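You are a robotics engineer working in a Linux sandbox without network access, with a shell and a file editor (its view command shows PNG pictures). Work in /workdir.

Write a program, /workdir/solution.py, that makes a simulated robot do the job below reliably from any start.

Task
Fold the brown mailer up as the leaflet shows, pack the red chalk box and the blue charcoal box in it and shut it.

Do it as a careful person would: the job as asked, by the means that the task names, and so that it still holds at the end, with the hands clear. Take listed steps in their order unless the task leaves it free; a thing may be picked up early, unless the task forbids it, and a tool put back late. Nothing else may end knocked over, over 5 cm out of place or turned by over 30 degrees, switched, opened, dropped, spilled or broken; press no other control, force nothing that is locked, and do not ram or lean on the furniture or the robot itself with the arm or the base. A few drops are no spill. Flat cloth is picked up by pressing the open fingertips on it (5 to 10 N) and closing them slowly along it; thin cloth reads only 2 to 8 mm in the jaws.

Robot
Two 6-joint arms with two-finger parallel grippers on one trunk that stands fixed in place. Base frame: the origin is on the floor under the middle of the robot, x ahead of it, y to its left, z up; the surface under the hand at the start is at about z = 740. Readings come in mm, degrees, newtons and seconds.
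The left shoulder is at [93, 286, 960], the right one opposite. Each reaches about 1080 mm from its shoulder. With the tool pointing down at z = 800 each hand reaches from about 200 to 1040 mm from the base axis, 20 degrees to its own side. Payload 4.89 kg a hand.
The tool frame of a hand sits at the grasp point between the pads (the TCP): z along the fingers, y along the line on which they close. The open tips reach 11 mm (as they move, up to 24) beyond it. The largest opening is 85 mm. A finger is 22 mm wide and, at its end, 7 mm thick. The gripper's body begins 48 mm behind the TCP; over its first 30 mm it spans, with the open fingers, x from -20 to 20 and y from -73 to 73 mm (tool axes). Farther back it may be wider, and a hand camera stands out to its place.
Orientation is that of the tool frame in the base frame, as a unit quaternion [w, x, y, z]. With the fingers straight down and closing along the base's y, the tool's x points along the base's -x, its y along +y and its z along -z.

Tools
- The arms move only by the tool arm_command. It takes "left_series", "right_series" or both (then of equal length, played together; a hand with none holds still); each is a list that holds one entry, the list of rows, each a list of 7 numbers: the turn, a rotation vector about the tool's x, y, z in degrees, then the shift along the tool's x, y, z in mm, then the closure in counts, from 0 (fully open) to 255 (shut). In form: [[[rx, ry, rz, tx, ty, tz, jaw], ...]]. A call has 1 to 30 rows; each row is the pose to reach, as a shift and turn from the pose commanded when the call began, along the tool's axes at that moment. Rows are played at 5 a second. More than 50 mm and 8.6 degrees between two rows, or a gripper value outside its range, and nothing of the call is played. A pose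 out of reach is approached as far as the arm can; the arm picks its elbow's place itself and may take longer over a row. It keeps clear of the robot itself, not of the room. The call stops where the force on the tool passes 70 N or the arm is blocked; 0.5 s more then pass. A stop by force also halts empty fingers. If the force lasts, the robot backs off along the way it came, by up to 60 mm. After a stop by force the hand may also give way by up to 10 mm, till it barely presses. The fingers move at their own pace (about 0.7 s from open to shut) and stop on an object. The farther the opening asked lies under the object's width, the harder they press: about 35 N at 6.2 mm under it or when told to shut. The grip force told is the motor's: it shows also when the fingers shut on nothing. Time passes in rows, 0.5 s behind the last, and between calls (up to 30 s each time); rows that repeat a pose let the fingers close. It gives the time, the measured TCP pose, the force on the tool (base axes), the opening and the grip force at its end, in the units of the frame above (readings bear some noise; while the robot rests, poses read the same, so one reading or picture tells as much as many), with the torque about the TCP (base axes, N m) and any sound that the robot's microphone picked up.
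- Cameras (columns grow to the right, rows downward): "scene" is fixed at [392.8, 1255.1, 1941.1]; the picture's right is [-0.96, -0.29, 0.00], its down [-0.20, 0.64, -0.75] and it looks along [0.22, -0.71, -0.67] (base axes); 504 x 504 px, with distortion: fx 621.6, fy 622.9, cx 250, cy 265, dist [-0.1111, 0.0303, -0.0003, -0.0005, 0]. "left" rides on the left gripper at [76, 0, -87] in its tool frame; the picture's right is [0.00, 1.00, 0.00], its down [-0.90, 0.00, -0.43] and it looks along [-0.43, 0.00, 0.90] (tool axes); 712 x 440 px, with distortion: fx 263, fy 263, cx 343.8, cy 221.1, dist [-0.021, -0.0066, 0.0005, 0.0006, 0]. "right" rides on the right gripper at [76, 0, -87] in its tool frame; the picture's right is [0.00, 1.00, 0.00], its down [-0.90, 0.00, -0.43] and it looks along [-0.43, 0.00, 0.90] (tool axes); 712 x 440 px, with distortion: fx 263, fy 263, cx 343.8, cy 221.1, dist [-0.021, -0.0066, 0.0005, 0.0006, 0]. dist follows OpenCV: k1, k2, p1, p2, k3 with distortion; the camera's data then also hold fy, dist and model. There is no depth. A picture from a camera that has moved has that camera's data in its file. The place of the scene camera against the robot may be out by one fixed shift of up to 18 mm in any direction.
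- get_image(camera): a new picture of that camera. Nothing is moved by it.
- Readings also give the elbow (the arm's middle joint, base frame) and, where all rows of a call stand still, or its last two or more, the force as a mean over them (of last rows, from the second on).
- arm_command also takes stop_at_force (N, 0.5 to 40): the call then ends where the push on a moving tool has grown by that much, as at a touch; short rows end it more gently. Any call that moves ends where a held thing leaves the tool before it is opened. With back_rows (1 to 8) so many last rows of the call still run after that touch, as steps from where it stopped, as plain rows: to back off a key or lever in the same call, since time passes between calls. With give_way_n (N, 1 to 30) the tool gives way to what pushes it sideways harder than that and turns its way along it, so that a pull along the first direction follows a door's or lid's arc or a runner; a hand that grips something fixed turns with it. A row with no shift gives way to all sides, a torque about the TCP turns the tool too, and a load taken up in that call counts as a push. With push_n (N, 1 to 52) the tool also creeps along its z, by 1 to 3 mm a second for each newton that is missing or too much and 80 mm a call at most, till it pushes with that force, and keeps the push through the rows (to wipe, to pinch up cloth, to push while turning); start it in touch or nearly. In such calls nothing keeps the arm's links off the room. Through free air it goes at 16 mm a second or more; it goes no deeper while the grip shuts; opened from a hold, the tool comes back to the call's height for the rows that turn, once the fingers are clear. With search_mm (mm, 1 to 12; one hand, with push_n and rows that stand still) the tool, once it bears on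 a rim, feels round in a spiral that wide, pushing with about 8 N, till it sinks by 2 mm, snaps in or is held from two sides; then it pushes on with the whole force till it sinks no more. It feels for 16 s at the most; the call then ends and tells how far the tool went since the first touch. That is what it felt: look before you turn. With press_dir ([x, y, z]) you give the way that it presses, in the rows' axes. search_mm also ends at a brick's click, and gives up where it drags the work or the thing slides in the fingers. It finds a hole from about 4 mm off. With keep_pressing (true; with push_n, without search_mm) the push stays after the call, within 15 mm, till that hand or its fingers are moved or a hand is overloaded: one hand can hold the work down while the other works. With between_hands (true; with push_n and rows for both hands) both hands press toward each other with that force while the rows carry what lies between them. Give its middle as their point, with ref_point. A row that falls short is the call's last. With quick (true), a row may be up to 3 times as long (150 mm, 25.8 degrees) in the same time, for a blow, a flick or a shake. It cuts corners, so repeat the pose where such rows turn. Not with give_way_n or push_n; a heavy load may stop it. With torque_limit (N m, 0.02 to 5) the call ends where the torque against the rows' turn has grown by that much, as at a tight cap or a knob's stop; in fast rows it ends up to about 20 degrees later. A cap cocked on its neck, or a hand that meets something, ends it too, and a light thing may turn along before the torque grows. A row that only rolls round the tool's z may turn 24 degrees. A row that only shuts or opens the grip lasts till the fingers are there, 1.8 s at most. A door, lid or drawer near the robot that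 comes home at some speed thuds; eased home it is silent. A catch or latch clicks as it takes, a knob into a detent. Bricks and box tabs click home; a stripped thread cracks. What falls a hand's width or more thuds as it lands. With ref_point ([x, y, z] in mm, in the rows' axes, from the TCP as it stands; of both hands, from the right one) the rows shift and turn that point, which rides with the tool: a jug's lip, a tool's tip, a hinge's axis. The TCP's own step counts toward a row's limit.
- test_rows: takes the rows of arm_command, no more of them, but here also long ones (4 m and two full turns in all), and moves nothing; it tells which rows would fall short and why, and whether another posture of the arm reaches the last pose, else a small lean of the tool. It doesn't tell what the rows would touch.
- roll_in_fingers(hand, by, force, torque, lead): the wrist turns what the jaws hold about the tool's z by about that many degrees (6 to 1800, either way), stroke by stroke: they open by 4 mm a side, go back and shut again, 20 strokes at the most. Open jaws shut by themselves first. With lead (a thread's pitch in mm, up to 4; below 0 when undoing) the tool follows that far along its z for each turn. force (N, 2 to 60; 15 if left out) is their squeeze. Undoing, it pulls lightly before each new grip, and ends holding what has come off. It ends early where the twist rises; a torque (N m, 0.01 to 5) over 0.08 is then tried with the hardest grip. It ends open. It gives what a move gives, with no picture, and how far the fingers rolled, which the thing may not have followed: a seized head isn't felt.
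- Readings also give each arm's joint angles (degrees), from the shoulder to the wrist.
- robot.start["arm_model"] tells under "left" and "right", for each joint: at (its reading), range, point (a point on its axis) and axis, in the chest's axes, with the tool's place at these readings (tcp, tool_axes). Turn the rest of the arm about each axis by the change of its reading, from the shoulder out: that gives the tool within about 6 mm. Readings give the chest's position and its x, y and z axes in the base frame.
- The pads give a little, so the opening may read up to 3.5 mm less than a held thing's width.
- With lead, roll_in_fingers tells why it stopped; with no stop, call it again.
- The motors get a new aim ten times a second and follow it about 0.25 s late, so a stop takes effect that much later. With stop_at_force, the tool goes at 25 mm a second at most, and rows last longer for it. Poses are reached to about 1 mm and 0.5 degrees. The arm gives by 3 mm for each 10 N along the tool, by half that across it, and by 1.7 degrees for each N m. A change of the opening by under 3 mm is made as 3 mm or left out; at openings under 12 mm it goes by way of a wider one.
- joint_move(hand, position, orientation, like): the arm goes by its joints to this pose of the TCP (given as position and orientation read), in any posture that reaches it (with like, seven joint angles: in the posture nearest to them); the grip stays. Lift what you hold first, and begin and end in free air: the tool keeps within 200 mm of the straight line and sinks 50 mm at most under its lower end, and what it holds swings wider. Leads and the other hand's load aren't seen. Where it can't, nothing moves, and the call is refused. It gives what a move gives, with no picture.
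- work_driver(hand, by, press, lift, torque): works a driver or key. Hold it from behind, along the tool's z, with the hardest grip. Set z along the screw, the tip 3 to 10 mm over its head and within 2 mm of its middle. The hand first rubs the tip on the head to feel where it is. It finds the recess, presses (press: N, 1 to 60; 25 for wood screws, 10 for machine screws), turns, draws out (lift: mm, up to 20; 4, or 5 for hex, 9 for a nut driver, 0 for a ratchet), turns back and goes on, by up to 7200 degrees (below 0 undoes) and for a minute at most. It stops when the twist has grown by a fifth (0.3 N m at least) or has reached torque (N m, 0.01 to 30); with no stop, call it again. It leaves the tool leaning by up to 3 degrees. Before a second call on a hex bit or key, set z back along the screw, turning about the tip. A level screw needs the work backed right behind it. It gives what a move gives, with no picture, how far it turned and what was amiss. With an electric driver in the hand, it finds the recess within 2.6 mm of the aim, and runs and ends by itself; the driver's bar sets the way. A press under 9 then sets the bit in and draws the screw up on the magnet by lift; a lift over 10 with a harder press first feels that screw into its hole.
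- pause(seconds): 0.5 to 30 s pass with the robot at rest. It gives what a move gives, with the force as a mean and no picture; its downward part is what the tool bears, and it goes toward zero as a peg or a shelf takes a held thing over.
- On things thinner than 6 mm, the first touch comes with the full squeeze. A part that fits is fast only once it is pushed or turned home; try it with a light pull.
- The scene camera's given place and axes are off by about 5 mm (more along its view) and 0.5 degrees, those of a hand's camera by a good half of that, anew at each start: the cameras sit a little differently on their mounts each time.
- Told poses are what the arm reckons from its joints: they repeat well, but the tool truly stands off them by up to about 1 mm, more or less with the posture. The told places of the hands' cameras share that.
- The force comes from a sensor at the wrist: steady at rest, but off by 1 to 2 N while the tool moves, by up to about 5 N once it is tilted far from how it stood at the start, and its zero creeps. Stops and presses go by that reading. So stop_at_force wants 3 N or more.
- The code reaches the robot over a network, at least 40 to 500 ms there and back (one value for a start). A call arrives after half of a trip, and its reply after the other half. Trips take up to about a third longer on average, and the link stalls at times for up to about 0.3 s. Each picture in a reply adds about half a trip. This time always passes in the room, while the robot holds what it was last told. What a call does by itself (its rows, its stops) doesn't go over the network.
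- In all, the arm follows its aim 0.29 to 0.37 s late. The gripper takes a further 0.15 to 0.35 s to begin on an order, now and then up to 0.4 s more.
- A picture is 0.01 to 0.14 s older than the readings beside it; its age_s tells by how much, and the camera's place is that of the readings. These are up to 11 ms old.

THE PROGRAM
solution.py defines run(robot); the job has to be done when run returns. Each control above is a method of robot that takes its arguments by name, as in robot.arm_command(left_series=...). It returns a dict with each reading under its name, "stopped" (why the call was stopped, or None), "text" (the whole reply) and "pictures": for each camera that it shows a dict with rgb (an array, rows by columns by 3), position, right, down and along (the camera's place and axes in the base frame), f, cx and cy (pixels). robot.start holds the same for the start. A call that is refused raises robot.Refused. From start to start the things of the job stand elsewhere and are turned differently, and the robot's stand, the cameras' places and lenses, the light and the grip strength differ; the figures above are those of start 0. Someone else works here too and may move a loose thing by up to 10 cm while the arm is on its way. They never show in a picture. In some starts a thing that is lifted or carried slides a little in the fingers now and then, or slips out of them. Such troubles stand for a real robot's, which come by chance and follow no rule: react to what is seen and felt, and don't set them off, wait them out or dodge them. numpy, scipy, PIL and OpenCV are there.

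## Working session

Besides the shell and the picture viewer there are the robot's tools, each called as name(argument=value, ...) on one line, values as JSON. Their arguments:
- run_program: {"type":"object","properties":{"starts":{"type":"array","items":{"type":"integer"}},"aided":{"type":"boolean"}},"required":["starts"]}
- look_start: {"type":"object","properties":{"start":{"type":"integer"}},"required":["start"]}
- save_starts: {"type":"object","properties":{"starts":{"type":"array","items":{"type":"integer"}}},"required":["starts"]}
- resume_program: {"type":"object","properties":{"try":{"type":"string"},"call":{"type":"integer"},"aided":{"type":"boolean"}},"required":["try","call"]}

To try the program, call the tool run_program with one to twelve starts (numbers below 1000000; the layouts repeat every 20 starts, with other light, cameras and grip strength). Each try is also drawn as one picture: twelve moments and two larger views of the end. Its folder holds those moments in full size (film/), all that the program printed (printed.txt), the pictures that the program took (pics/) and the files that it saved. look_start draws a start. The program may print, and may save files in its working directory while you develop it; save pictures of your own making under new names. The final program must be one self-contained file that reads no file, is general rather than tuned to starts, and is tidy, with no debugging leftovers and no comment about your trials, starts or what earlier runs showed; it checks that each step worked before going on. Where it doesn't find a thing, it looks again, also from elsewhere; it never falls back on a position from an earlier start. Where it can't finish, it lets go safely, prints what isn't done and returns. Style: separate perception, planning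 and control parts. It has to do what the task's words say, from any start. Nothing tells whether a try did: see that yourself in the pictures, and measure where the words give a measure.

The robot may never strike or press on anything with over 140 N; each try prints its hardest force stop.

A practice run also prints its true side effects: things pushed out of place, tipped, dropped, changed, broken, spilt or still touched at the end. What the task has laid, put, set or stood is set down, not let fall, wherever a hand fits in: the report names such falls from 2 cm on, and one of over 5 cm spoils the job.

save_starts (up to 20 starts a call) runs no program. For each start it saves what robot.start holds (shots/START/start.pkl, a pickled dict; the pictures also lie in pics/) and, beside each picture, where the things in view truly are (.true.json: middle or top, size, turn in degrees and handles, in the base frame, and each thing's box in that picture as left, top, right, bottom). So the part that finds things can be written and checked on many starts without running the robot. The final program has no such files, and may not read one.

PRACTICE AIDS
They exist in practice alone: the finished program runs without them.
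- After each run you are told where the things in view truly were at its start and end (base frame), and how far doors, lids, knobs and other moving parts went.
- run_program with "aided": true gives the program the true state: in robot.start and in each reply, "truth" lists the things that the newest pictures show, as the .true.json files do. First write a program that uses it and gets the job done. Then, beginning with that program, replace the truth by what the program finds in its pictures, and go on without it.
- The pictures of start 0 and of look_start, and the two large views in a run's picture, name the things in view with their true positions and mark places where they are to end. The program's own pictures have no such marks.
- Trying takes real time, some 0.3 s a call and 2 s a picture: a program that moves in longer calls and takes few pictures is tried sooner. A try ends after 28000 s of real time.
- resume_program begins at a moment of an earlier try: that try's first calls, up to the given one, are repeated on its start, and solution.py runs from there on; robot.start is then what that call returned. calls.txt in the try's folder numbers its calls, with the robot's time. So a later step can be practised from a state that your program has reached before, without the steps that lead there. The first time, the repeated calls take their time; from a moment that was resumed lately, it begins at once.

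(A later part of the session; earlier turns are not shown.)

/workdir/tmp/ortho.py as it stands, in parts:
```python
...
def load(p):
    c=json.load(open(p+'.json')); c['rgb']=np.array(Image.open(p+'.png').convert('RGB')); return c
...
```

```bash
cd /workdir && cat whole.py setup_.py t.py dry.py dryrun.py mont.py tmp/ortho.py; cat geo.py | head -60
```

```text
from steps import *
def away(b,F): b.go(F.h,F((120,-50,150),F.keep(b)),F((200,-60,140),EARR))
def tray(b,F):
    L=F.other
    back(b,F); front(b,F); print('ears',b.n)
    holder(b,L); ears(b,F); unhold(b,L); away(b,L)
    holder(b,F); ears(b,L); unhold(b,F); print('sides',b.n); sides(b,F)
def sides(b,F):
    L=F.other
    crease(b,L); holder(b,F); raise_side(b,L); unhold(b,F); away(b,F)
    b.go(L.h,L((210,-70,150),EARR)); crease(b,F); rolls(b,F)
def rolls(b,F):
    L=F.other
    holder(b,L); nudge(b,F); raise_side(b,F); print('roll',b.n); rolls2(b,F)
def rolls2(b,F):
    L=F.other
    roll(b,F); unhold(b,L); b.go(L.h,L((90,-30,140),THUMB)); click(b,F)
    b.go(L.h,L((180,-10,140),GRIP)); roll(b,L); letgo(b,F); b.go(F.h,F((100,-30,140),THUMB)); click(b,L)
def shift(b,F,dy):
    G=Fr(F.c+F.M@V(0,dy,0),F.M,F.s); p,R=b.cmd[F.h]; b.go(F.h,(p+G.c-F.c,R),v=15,tag='shift'); b.show(); return G
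def lidprep(b,F):
    L=F.other; away(b,F); L=shift(b,L,60); F=L.other; print('wings',b.n)
    wing(b,F); b.go(F.h,F((180,-50,140),EARR)); grab(b,F); letgo(b,L); wing(b,L); print('tuck',b.n); tuck(b,L)
    return F
def run(robot):
    b=Bot(robot); F=Fr(*b.frame()); tray(b,F); lidprep(b,F)
from steps import *
import cv2
from geo import PAN
def outline(c,yaw): return [np.array(p[3])@rz(yaw)[:2,:2].T+c[:2] for p in PAN.values()]
def boxpoly(x): return np.array([(i*x['size'][0]/2,j*x['size'][1]/2) for i,j in((1,1),(-1,1),(-1,-1),(1,-1))])@rz(x['yaw'])[:2,:2].T+x['centre'][:2]
def raster(polys):
    m=np.ones((800,1400),np.uint8)
    for P in polys: cv2.fillPoly(m,[np.round(P[:,::-1]+(700,-400)).astype(np.int32)],0)
    return cv2.distanceTransform(m,cv2.DIST_L2,5)
def gap(D,P):
    m=np.zeros(D.shape,np.uint8); cv2.fillPoly(m,[np.round(P[:,::-1]+(700,-400)).astype(np.int32)],1); return D[m>0].min()
def probe(b,h,y):
    b.go(h,(V(540,y,900),DOWN,255),(V(540,y,790),DOWN))
    r=b.go(h,(V(540,y,726+23.7),DOWN),stop_at_force=5)
    r=b.go(h,(V(700,y,726+23.7),DOWN),v=6,stop_at_force=4); p=b.meas(h)[0]; f=b.F(h); e=p[0]+11+f[0]*.15; print(h,'edge',e,f)
    b.go(h,(V(e-20,y,p[2]),DOWN),(V(e-20,y,775),DOWN),(V(e+20,y,775),DOWN),hold=1)
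    r=b.go(h,(V(e+20,y,750),DOWN),v=1.5,stop_at_force=4); p=b.meas(h)[0]; f=b.F(h); print(h,'z',p[2]-23.7,f,r['text'][-300:] if 0 else '')
    b.go(h,(V(e+20,y,900),DOWN)); return e
def route(c,yaw,c1,yaw1):
    mid=V(min(c[0],c1[0]+55),(c[1]+c1[1])/2,740); out=[]
    for (a,ya),(d,yd) in (((c,yaw),(mid,yaw+.1*(yaw1-yaw))),((mid,yaw+.1*(yaw1-yaw)),(V(mid[0],c1[1],740),yaw1)),((V(mid[0],c1[1],740),yaw1),(c1,yaw1))):
        n=int(max(np.linalg.norm(d-a)/10,abs(yd-ya)/3)+1); out+=[(a+(d-a)*k/n,ya+(yd-ya)*k/n) for k in range(1,n+1)]
    return out
def park(b,way,c1):
    zone=[P for c,y in way for P in outline(c,y)]+[np.array(q)@rz(-90)[:2,:2].T+c1[:2] for q in([(-240,-20),(240,-20),(240,200),(140,290),(-140,290),(-240,200)],)]
    D=raster(zone)
    for n,h,s,w in(('red chalk box','right',-1,45),('blue charcoal box','left',1,35)):
        x=b.T[n]; g=gap(D,boxpoly(x)); print(n,'gap',g)
        if g>15: continue
        c=V(*x['centre'][:2],740); yaw=(x['yaw']+90)%180-90; R=rz(yaw)@DOWN
        for y in np.arange(320,500,15)*s:
            t=V(c1[0]+75,y,740)
            if gap(D,boxpoly(dict(x,centre=t,yaw=0)))>35: break
        z=V(0,0,4+tiplen(w))
        b.go(h,(c+V(0,0,120),R,jaw(w+26)),(c+z,R),v=30,hold=1); b.go(h,(c+z,R,jaw(w-3)),hold=6)
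        b.go(h,(c+z+V(0,0,12),R),(t+z+V(0,0,12),DOWN),(t+z+V(0,0,.5),DOWN),v=25,hold=1); b.go(h,(t+z,DOWN,jaw(w+20)),hold=4); b.go(h,(t+V(0,0,150),DOWN)); print(b.T[n])
def fixture(b,c,yaw,way):
    s=-1 if yaw>-90 else 1; R0=aim(0,90,(s,0,0))
    def P(c,yaw,gx,gy,z): 
        M=rz(yaw); return {h:(c+M@V(k*(143.5+gx),k*s*(59.9+gy),z+23.7),M@R0,255) for h,k in(('right',1),('left',-1))}
    def go(*ps,**k): b.go2([p['left'] for p in ps],[p['right'] for p in ps],**k)
    go(P(c,yaw,10,10,110),P(c,yaw,10,10,15)); go(P(c,yaw,10,10,.3),v=5,hold=2); print(b.F('left'),b.F('right'))
    go(P(c,yaw,.7,0,.3),v=4,hold=1); b.show()
    go(*[P(cc,y,.7,0,.3) for cc,y in way],hold=2); b.show(); print(b.F('left'),b.F('right'))
    cc,y=way[-1]; go(P(cc,y,6,6,.3),v=4); go(P(cc,y,6,6,110)); b.show()
def setup(b):
    el=probe(b,'left',380); er=probe(b,'right',-380); c,M=b.frame(); yaw=b.T['brown mailer']['yaw']
    c1=V((el+er)/2+17,0,740); way=route(c,yaw,c1,-90); park(b,[(c,yaw)]+way,c1)
    b.look('left'); c,M=b.frame(); yaw=b.T['brown mailer']['yaw']; fixture(b,c,yaw,route(c,yaw,c1,-90)); print('target',c1)
    F=Fr(c1,rz(-90)); b.go2([F.other((200,-50,200),UPRIGHT)],[F((200,-50,200),UPRIGHT)])
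    return F
from whole import *
from setup_ import *
def run(robot):
    b=Bot(robot); b.verbose=2
    F=setup(b); L=F.other; back(b,F); front(b,F); holder(b,L); ears(b,F); unhold(b,L)
"""dev only: kinematic stand-in for the robot"""
from geo import *
class Dry:
    Refused=RuntimeError
    def __init__(s,edge=592,c=(612,0),yaw=-90,start=9,quiet=False):
        st=pickle.load(open(f'/workdir/shots/{start}/start.pkl','rb')); s.edge=edge; s.quiet=quiet
        s.q={h:np.array(st[h+'_joint angles'],float) for h in HANDS}; s.w={h:85. for h in HANDS}
        s.pose={h:fk(h,s.q[h]) for h in HANDS}; s.t=0; s.n=0
        s.truth=[dict(name='brown mailer',centre=[c[0],c[1],741],yaw=yaw,tilt=0)]
        s.start=s.reply()
    def reply(s):
        r=dict(time=round(s.t,1),stopped=None,text='',truth=s.truth,pictures={c:None for c in('left','right','scene')})
        for h in HANDS:
            p,R=s.pose[h]; r.update({h+'_position':list(p),h+'_orientation':q_of(R),h+'_ft_force':[0,0,0],h+'_torque':[0,0,0],h+'_width':s.w[h],h+'_gripper_force':0,h+'_joint angles':list(s.q[h])})
        return r
    def get_image(s,camera): s.n+=1; return s.reply()
    def pause(s,seconds): s.n+=1; return s.reply()
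    def arm_command(s,left_series=None,right_series=None,**kw):
        s.n+=1; ser={h:v[0] for h,v in(('left',left_series),('right',right_series)) if v}; p0=dict(s.pose); msg={}
        N=len(next(iter(ser.values())))
        for i in range(N):
            for h,v in ser.items():
                r=v[i]; p,R=p0[h]; P=p+R@np.array(r[3:6]); T=R@Rot.from_rotvec(r[:3],degrees=True).as_matrix()
                q,e=ik(h,P,T,s.q[h]); dq=np.abs(q-s.q[h]).max(); s.q[h]=q; s.pose[h]=(P,T); s.w[h]=max(0,85.2-r[6]/3)
                rg=np.array(AM[h]['range']); m=np.minimum(q-rg[:,0],rg[:,1]-q); m[2]=99
                if e>1: msg[h+' REACH']=(i,round(e),q.round())
                elif m.min()<6: msg[h+' limit']=(i,int(m.argmin())+1,q.round())
                if dq>30: msg[h+' fast']=(i,round(dq))
                if abs(np.sin(np.radians(q[5])))<.25: msg[h+' wrist']=(i,round(q[5]))
            if i%2==0 or i==N-1:
                G={h:{**hand(*s.pose[h],s.w[h]),**armparts(h,s.q[h])} for h in HANDS}
                c=clear(G['left'],G['right'],15)
                if c and c[0][0]<msg.get('hands',(99,))[0]: msg['hands']=(float(c[0][0]),*c[0][1:],i)
                for h in ser:
                    c=[x for x in clear(G[h],table(s.edge),5) if not x[1].startswith('pad')]
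                    if c: msg[h+' table']=(float(c[0][0]),c[0][1],i)
        s.t+=N*.2+.7
        if msg: print('  !! call',s.n,msg)
        return s.reply()
import sys,importlib
from dry import *
import lib
lib.Bot.show=lambda s:None
_i=lib.Bot.__init__
def init(s,r): _i(s,r); s.verbose=False
lib.Bot.__init__=init
_p=lib.Bot.play
m=importlib.import_module(sys.argv[1])
for e in (sys.argv[2:] or [592,650]):
    e=float(e); print('edge',e); m.run(Dry(e,(e+20,0)))
import sys,glob
from PIL import Image, ImageDraw
# mont.py run_prefix [cols] [scale] [first] [last] [cam]
d=sorted(glob.glob(f'/workdir/runs/{sys.argv[1]}*'))[-1]
cols=int(sys.argv[2]) if len(sys.argv)>2 else 2; sc=float(sys.argv[3]) if len(sys.argv)>3 else 1
fs=[f for f in sorted(glob.glob(d+'/pics/*.png')) if not f.split('/')[-1].startswith('000')]
if len(sys.argv)>6: fs=[f for f in fs if any(c in f for c in sys.argv[6].split(','))]
a=int(sys.argv[4]) if len(sys.argv)>4 else 0; b=int(sys.argv[5]) if len(sys.argv)>5 and sys.argv[5]!='-' else None
fs=fs[a:b]
ims=[]
for f in fs:
    m=Image.open(f).convert('RGB')
    if 'scene' not in f: m=m.rotate(180)
    m=m.resize((int(m.width*sc),int(m.height*sc)),Image.LANCZOS); ImageDraw.Draw(m).text((3,3),f.split('/')[-1][:-4],fill=(0,255,0)); ims.append(m)
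w=max(m.width for m in ims); h=max(m.height for m in ims)
W=Image.new('RGB',(w*cols,h*-(-len(ims)//cols)))
for i,m in enumerate(ims): W.paste(m,(i%cols*w,i//cols*h))
W.save('/workdir/tmp/m.png'); print(len(ims),W.size)
import json,numpy as np,cv2
from PIL import Image
def load(p):
    c=json.load(open(p+'.json')); c['rgb']=np.array(Image.open(p+'.png').convert('RGB')); return c
def proj(c,P):
    d=P-np.array(c['position']); x=d@np.array(c['right']); y=d@np.array(c['down']); z=d@np.array(c['along'])
    x=x/z;y=y/z;k1,k2,p1,p2,k3=c['dist'];r=x*x+y*y;g=1+k1*r+k2*r*r+k3*r**3
    u=x*g+2*p1*x*y+p2*(r+2*x*x); v=y*g+p1*(r+2*y*y)+2*p2*x*y
    return np.stack([c['f']*u+c['cx'],c['fy']*v+c['cy']],-1)
def ortho(c,cen,yaw,xr,yr,z,s=3):
    xs=np.arange(xr[0],xr[1],1/s); ys=np.arange(yr[1],yr[0],-1/s)
    X,Y=np.meshgrid(xs,ys); a=np.radians(yaw)
    P=np.stack([cen[0]+X*np.cos(a)-Y*np.sin(a),cen[1]+X*np.sin(a)+Y*np.cos(a),X*0+z],-1)
    uv=proj(c,P).astype(np.float32)
    return cv2.remap(c['rgb'],uv[...,0],uv[...,1],cv2.INTER_CUBIC)
"""dev only: offline geometry (gripper, arm, mailer), clearances, renderer"""
from lib import *
import cv2
from PIL import Image
AM=pickle.load(open('/workdir/shots/0/start.pkl','rb'))['arm_model']
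def fk(h,q,full=False):
    m=AM[h]; R=np.eye(3); t=np.zeros(3); pts=[]; axs=[]
    for i in range(7):
        a=np.array(m['axis'][i]); p=np.array(m['point'][i])+V(0,0,960)
        pts.append(R@p+t); axs.append(R@a)
        if i==2: continue
        Q=Rot.from_rotvec(unit(a)*(q[i]-m['at'][i]),degrees=True).as_matrix()
        t=R@(p-Q@p)+t; R=R@Q
    P=R@(np.array(m['tcp'])+V(0,0,960))+t; T=R@np.array(m['tool_axes']).T
    return (P,T,pts,axs) if full else (P,T)
def ik(h,p,R,q=None):
    q=np.array(AM[h]['at'] if q is None else q,float)
    for it in range(120):
        P,T,pts,axs=fk(h,q,True)
        e=np.r_[(p-P)/300,Rot.from_matrix(R@T.T).as_rotvec()]
        if np.linalg.norm(e)<1e-3: break
        J=np.array([np.r_[np.cross(a,P-c)/300,a] for a,c in zip(axs,pts)]).T
        d=np.degrees(J.T@np.linalg.solve(J@J.T+1e-3*np.eye(6),e)); d*=min(1,12/np.abs(d).max())
        q=np.clip(q+d,*np.array(AM[h]['range']).T)
    return q,np.linalg.norm(e)*300
def box(c,hs,R=np.eye(3)):
    s=np.array([[i,j,k] for i in(-1,1) for j in(-1,1) for k in(-1,1)])*hs
    return s@R.T+c
def link(a,b,hx,r):
    a=V(0,*a);b=V(0,*b);d=b-a;L=np.linalg.norm(d);z=d/L
    return box((a+b)/2,V(hx,r,L/2+r*.7),np.column_stack([V(1,0,0),np.cross(z,V(1,0,0)),z]))
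def cyl(a,b,r,n=12):
    z=unit(b-a); x=unit(np.cross(z,V(.3,.5,.81))); y=np.cross(z,x); t=np.arange(n)*2*np.pi/n
    ring=r*(np.outer(np.cos(t),x)+np.outer(np.sin(t),y)); return np.vstack([a+ring,b+ring])
def tiplen(w): return 60.9+np.sqrt(57.5**2-(w/2-5.7)**2)+44.5-138.8
def gripper(w):
    out={}
    S0=V(13.2,60.9-138.8); S1=V(w/2+7.5,tiplen(w)-44.5); C1=S1+V(18,-6.5); D0=V(30.6,54.9-138.8); D1=C1-V(6.1,49.6)
    dl=np.arctan2(S1[1]-S0[1],S1[0]-S0[0])-np.arctan2(44,37); D1=D0+V(31.5*np.cos(dl)+6.1*np.sin(dl),31.5*np.sin(dl)-6.1*np.cos(dl))
    t=tiplen(w)
    for s,n in((1,'+'),(-1,'-')):
        f=V(1,s,1)
        out['pad'+n]=box(V(0,w/2+3.5,t-18.75),V(11,3.5,18.75))*f
        out['back'+n]=box(V(0,w/2+10.5,t-26),V(7.5,3.5,19))*f
        out['knuckle'+n]=link(S1,C1,13,6)*f
        out['spring'+n]=link(S0,S1,19,5.5)*f
        out['coupler'+n]=link(D1,C1,13,6)*f
        out['driver'+n]=link(D0,D1,6,6)*f
    out['palm']=box(V(0,0,-75),V(18,30,25)); out['body']=cyl(V(0,0,-98),V(0,0,-200),38)
    out['block']=box(V(-45,0,-101),V(10,19,19)); out['cam']=box(V(81,0,-98),V(13,14,13),ry(-25)); out['mount']=box(V(52,0,-111),V(18,8,4),ry(-25))
    return out
def armparts(h,q):
    P,T,p,a=fk(h,q,True); z=T[:,2]
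    w2=p[5]; w3=P-z*242; 
    d=unit(p[5]-p[4]); off=unit(w3-w2)
    el=p[3]+d*((p[4]-p[3])@d)
    return {'w3':cyl(w3+z*45,w3-z*58,42),'w23':cyl(w3,w2-off*58,42),'w1':cyl(p[4]-d*55,p[5],42),'fore':cyl(el,p[4],42),'upper':cyl(p[1],p[3],58)}
def hand(p,R,w): return {k:v@R.T+p for k,v in gripper(w).items()}
EAR=[(85,54),(128.5,54),(132.5,58),(132.5,91),(108,105.7),(85,107)]
WING=[(77,111),(87.5,113.4),(97,119.3),(107,128.5),(116.6,140.2),(125,153.5),(125,185.2),(77,202.2)]
```

View /workdir/start0/pics/000_scene.png

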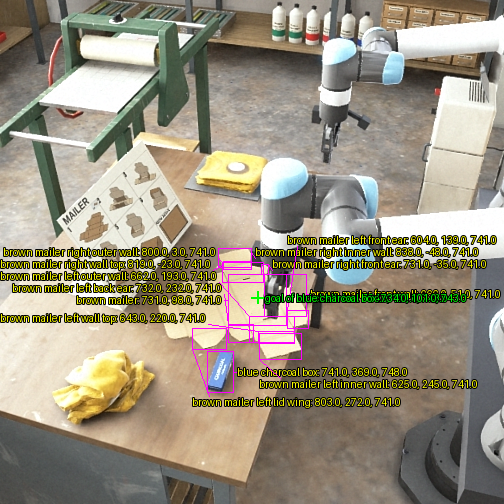

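```bash
cd /workdir && ls runs runs/029_*/pics runs/028_*/pics shots/3 shots/3/pics; python - <<'E'
import json
t=json.load(open('shots/3/pics/000_scene.true.json'))
print(json.dumps(t)[:3500])
E
sed -n 60,113p geo.py
```

```text
runs:
002_start9
003_start9
004_start9
005_start9
006_start9
007_start9
008_start9
009_start9
010_start11
011_start9
012_start9
013_start9
014_start9
015_start9
016_start9
017_start9
018_start9
019_start9
020_start9
021_start9
022_start9
023_start9
024_start9
025_start9
026_start9
027_start9
028_start9
029_start1
029_start2

runs/028_start9/pics:
188_left.json
188_left.png
198_left.json
198_left.png
216_right.json
216_right.png
237_right.json
237_right.png

runs/029_start1/pics:
000_left.json
000_left.png
000_right.json
000_right.png
000_scene.json
000_scene.png
027_left.json
027_left.png

runs/029_start2/pics:
000_left.json
000_left.png
000_right.json
000_right.png
000_scene.json
000_scene.png
017_left.json
017_left.png

shots/3:
pics
start.pkl

shots/3/pics:
000_left.json
000_left.png
000_left.true.json
000_right.json
000_right.png
000_right.true.json
000_scene.json
000_scene.png
000_scene.true.json
{"time_s": 0.0, "things": [{"name": "brown mailer", "centre": [742.0, -72.0, 741.0], "size": [176.0, 103.0, 3.0], "yaw": -116.0, "tilt": 0, "foot_top_z": [740.0, 743.0], "box": [261, 250, 358, 319]}, {"name": "red chalk box", "centre": [788.0, -306.0, 748.0], "size": [85.0, 45.0, 17.0], "yaw": 3.0, "tilt": 0, "foot_top_z": [740.0, 757.0], "box": [306, 198, 347, 223]}, {"name": "brown mailer inside", "top": [746.0, -74.0, 743.0], "size": [132.0, 76.0], "yaw": -116.0}, {"name": "blue charcoal box", "centre": [840.0, 301.0, 748.0], "size": [110.0, 35.0, 17.0], "yaw": 121.0, "tilt": 0, "foot_top_z": [740.0, 757.0], "box": [157, 380, 183, 449]}, {"name":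 "brown mailer left front ear", "centre": [718.0, 59.0, 741.0], "handles": [[729.0, 73.0, 741.0]], "moves": "turns", "axis": [0.9, -0.44, 0.0], "pivot": [706.0, 40.0, 741.0], "now": -0.0, "shut_open": [90.0, 0.0], "box": [283, 318, 321, 344]}, {"name": "brown mailer right inner wall", "centre": [663.0, -235.0, 741.0], "handles": [[654.0, -254.0, 741.0]], "moves": "turns", "axis": [-0.9, 0.44, 0.0], "pivot": [676.0, -210.0, 741.0], "now": -0.0, "shut_open": [90.0, 0.0], "box": [347, 231, 398, 261]}, {"name": "brown mailer right wall top", "centre": [677.0, -207.0, 741.0], "moves": "turns", "axis": [-0.9, 0.44, 0.0], "pivot": [679.0, -204.0, 741.0], "now": -0.0, "shut_open": [90.0, 0.0], "box": [345, 239, 375, 259]}, {"name": "brown mailer front wall", "centre": [670.0, -37.0, 741.0], "moves": "turns", "axis": [0.44, 0.9, 0.0], "pivot": [696.0, -49.0, 741.0], "now": 0.0, "shut_open": [90.0, 0.0], "box": [299, 280, 384, 336]}, {"name": "brown mailer right front ear", "centre": [624.0, -134.0, 741.0], "handles": [[620.0, -151.0, 741.0]], "moves": "turns", "axis": [-0.9, 0.44, 0.0], "pivot": [632.0, -113.0, 741.0], "now": -0.0, "shut_open": [90.0, 0.0], "box": [376, 269, 392, 292]}, {"name": "brown mailer left wall top", "centre": [808.0, 63.0, 741.0], "moves": "turns", "axis": [0.9, -0.44, 0.0], "pivot": [806.0, 60.0, 741.0], "now": -0.0, "shut_open": [90.0, 0.0], "box": [236, 302, 273, 335]}, {"name": "brown mailer left inner wall", "centre": [822.0, 91.0, 741.0], "handles": [[831.0, 110.0, 741.0]], "moves": "turns", "axis": [0.9, -0.44, 0.0], "pivot": [809.0, 66.0, 741.0], "now": -0.0, "shut_open": [90.0, 0.0], "box": [212, 304, 270, 350]}, {"name": "brown mailer right outer wall", "centre": [691.0, -178.0, 741.0], "moves": "turns", "axis": [-0.9, 0.44, 0.0], "pivot": [704.0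, -151.0, 741.0], "now": -0.0, "shut_open": [90.0, 0.0], "box": [325, 239, 372, 273]}, {"name": "brown mailer left outer wall", "centre": [794.0, 34.0, 741.0], "moves": "turns", "axis": [0.9, -0.44, 0.0], "pivot": [781.0, 7.0, 741.0], "now": -0.0, "shut_open": [90.0, 0.0], "box": [236, 288, 298, 335]}, {"name": "brown mailer right back ear", "centre": [767.0, -203.0, 741.0], "handles": [[756.0, -217.0, 741.0]], "moves": "turns", "axis": [-0.9, 0.44, 0.0], "pivot": [778.0, -184.0, 741.0], "now": 0.0, "shut_open": [90.0, 0.0], "box": [305, 232, 336, 250]}, {"name": "brown mailer left back ear", "centre": [861.0, -10.0, 741.0], "handles": [[864.0, 7.0, 741.0]], "moves": "turns", "axis": [0.9, -0.44, 0.0], "pivot": [853.0, -31.0, 741.0], "now": 0.0, "shut_open": [90.0, 0.0], "box": [230, 272, 261, 297]}]}
WING=[(77,111),(87.5,113.4),(97,119.3),(107,128.5),(116.6,140.2),(125,153.5),(125,185.2),(77,202.2)]
def mir(P,sx,sy=1): return [(x*sx,y*sy) for x,y in P]
def rect(x0,x1,y0,y1): return [(x0,y0),(x1,y0),(x1,y1),(x0,y1)]
PAN={'base':(None,None,None,rect(-88,88,-51.5,51.5)),
 'front wall':('base',(0,-51.5),(-1,0),rect(-85,85,-109.4,-51.5)),'back wall':('base',(0,51.5),(1,0),rect(-85,85,51.5,109.5)),
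 'lid':('back wall',(0,109.5),(1,0),rect(-77,77,109.5,209)),'tuck flap':('lid',(0,209),(1,0),[(-71,209),(71,209),(71,240),(65,255),(50,261),(-50,261),(-65,255),(-71,240)])}
for s,n in((1,'right'),(-1,'left')):
    PAN[n+' front ear']=('front wall',(85*s,0),(0,-s),mir(EAR,s,-1)); PAN[n+' back ear']=('back wall',(85*s,0),(0,-s),mir(EAR,s))
    PAN[n+' lid wing']=('lid',(77*s,0),(0,-s),mir(WING,s))
    PAN[n+' outer wall']=('base',(88*s,0),(0,-s),mir(rect(88,146.3,-52.9,52.9),s))
    PAN[n+' wall top']=(n+' outer wall',(146.3*s,0),(0,-s),mir(rect(146.3,153.1,-48.9,48.9),s))
    PAN[n+' inner wall']=(n+' wall top',(153.1*s,0),(0,-s),mir([(153.1,-48.5),(209.3,-45.5),(209.3,45.5),(153.1,48.5)],s))
def frames(A):
    F={'base':(np.eye(3),V(0,0,1.5))}
    for n,(par,pv,ax,_) in PAN.items():
        if par:
            R,t=F[par]; Q=Rot.from_rotvec(V(*ax,0)*A.get(n,0),degrees=True).as_matrix(); p=V(*pv,0)
            F[n]=(R@Q,R@(p-Q@p)+t)
    return F
def mailer(A,c=np.zeros(3),M=np.eye(3)):
    return {n:(np.array([(x,y,z) for z in(-1.5,1.5) for x,y in PAN[n][3]])@R.T+t)@M.T+c for n,(R,t) in frames(A).items()}
def dist(A,B):
    """distance between convex hulls of point sets (GJK-like); 0 if overlapping"""
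    from scipy.optimize import nnls
    D=(A[:,None]-B[None]).reshape(-1,3)
    x,_=nnls(np.vstack([D.T,np.full(len(D),1e3)]),V(0,0,0,1e3)); return np.linalg.norm(D.T@x/x.sum())
def clear(A,B,lim=6):
    out=[]
    for a,P in A.items():
        for b,Q in B.items():
            if np.maximum(P.min(0)-Q.max(0),Q.min(0)-P.max(0)).max()>lim: continue
            d=dist(P,Q)
            if d<lim: out.append((round(d,1),a,b))
    return sorted(out)
def render(groups,eye,at,size=(640,480),f=900):
    from scipy.spatial import ConvexHull
    z=unit(at-eye); x=unit(np.cross(z,UP)); y=np.cross(z,x); W,H=size
    img=np.full((H,W,3),235,np.uint8); zb=np.full((H,W),0.)
    for parts,col in groups:
        for P in parts.values():
            hu=ConvexHull(P); C=(P-eye)@np.array([x,y,z]).T
            if C[:,2].min()<20: continue
            uv=C[:,:2]/C[:,2:]*f+V(W/2,H/2)
            for s,e in zip(hu.simplices,hu.equations):
                if e[:3]@(P[s[0]]-eye)>0: continue
                t=uv[s]; a=np.clip(np.floor(t.min(0)).astype(int),0,size); b=np.clip(np.ceil(t.max(0)).astype(int)+1,0,size)
                if (b<=a).any(): continue
                Mx=np.column_stack([t,np.ones(3)])
                if abs(np.linalg.det(Mx))<1e-3: continue
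                U,Vv=np.meshgrid(np.arange(a[0],b[0]),np.arange(a[1],b[1])); l=np.stack([U,Vv,U*0+1],-1)@np.linalg.inv(Mx)
                iz=l@(1/C[s,2]); sl=np.s_[a[1]:b[1],a[0]:b[0]]; m=(l>=-1e-6).all(-1)&(iz>zb[sl])
                zb[sl][m]=iz[m]; img[sl][m]=np.array(col)*(.65+.35*(e[:3]@unit(V(-.5,-.3,.8))))
    return img
def table(edge): return {'table':box(V(edge+400,0,725),V(400,700,15))}
```

```bash
cd /workdir && python - <<'E'
from PIL import Image
ims=[]
for s in (1,3,4,7,12,15):
    for c in ('left','right'):
        ims.append(Image.open(f'shots/{s}/pics/000_{c}.png').convert('RGB').rotate(180).resize((498,308)))
W=Image.new('RGB',(498*4,308*3))
for i,m in enumerate(ims): W.paste(m,(i%4*498,i//4*308))
W.save('tmp/m.png')
import pickle
for s in range(20):
    st=pickle.load(open(f'shots/{s}/start.pkl','rb'))
    print(s,st['left_position'],st['left_orientation'],st['right_position'],st['right_orientation'])
E
```

```text
0 [594.7, 412.6, 1080.7] [0.0, 0.0, 1.0, 0.0] [610.1, -180.0, 1066.2] [0.0, 0.0, 1.0, 0.001]
1 [535.9, 163.9, 1074.2] [0.0, 0.0, 1.0, 0.0] [500.2, -252.7, 1054.3] [-0.001, 0.0, 1.0, 0.0]
2 [561.6, 259.5, 1014.3] [0.0, 0.0, 1.0, 0.0] [539.4, -265.6, 1043.7] [0.0, 0.0, 1.0, 0.0]
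3 [605.4, 178.2, 1041.7] [0.0, 0.0, 1.0, 0.0] [537.4, -297.0, 1070.1] [0.0, 0.0, 1.0, 0.0]
4 [619.9, 363.1, 1006.2] [0.001, 0.0, 1.0, 0.0] [400.9, -594.8, 978.2] [0.0, 0.0, 1.0, 0.0]
5 [593.7, 499.4, 1039.9] [0.0, 0.002, 1.0, 0.002] [557.9, -55.2, 1072.1] [0.0, 0.0, 1.0, 0.0]
6 [563.3, 385.6, 1002.6] [0.0, 0.0, 1.0, 0.0] [556.9, -61.7, 1038.2] [-0.001, 0.001, 1.0, 0.0]
7 [508.7, 381.2, 1070.0] [0.0, 0.0, 1.0, 0.0] [549.8, -109.8, 1079.6] [0.0, 0.0, 1.0, 0.0]
8 [621.7, 347.3, 1068.3] [0.0, 0.0, 1.0, 0.0] [650.5, -236.9, 1044.2] [0.001, 0.001, 1.0, 0.0]
9 [599.8, 340.5, 1029.5] [0.0, -0.001, 1.0, -0.001] [552.5, -243.1, 1027.3] [0.0, 0.0, 1.0, 0.0]
10 [564.7, 226.7, 1073.8] [0.001, 0.0, 1.0, -0.001] [658.8, -325.4, 1063.8] [0.0, -0.001, 1.0, 0.0]
11 [644.3, 263.4, 1033.0] [0.0, 0.0, 1.0, 0.0] [556.2, -256.4, 981.3] [0.0, -0.001, 1.0, 0.0]
12 [706.4, 376.2, 975.4] [0.0, 0.0, 1.0, 0.0] [616.9, -93.1, 1035.3] [0.0, 0.0, 1.0, 0.0]
13 [529.4, 184.2, 1047.7] [0.0, 0.0, 1.0, 0.0] [667.5, -289.8, 1033.4] [0.0, -0.001, 1.0, 0.0]
14 [693.4, 347.3, 1012.9] [0.0, 0.0, 1.0, 0.0] [536.6, -162.2, 1034.8] [0.0, 0.0, 1.0, 0.0]
15 [663.3, 413.8, 1016.4] [0.0, 0.0, 1.0, 0.0] [635.9, -284.1, 1024.1] [0.001, 0.0, 1.0, 0.0]
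16 [598.3, 393.8, 1004.3] [0.0, 0.0, 1.0, 0.0] [550.3, -107.2, 1024.4] [0.0, 0.0, 1.0, 0.0]
17 [667.2, 401.8, 1038.5] [0.0, 0.0, 1.0, 0.0] [541.8, -144.0, 1050.4] [0.001, 0.0, 1.0, 0.0]
18 [617.5, 323.1, 993.8] [0.0, -0.001, 1.0, -0.001] [544.7, -133.3, 1040.7] [0.0, 0.0, 1.0, 0.0]
19 [676.5, 312.4, 1024.5] [0.0, 0.0, 1.0, 0.0] [687.8, -271.9, 1023.2] [0.0, 0.0, 1.0, 0.0]
```

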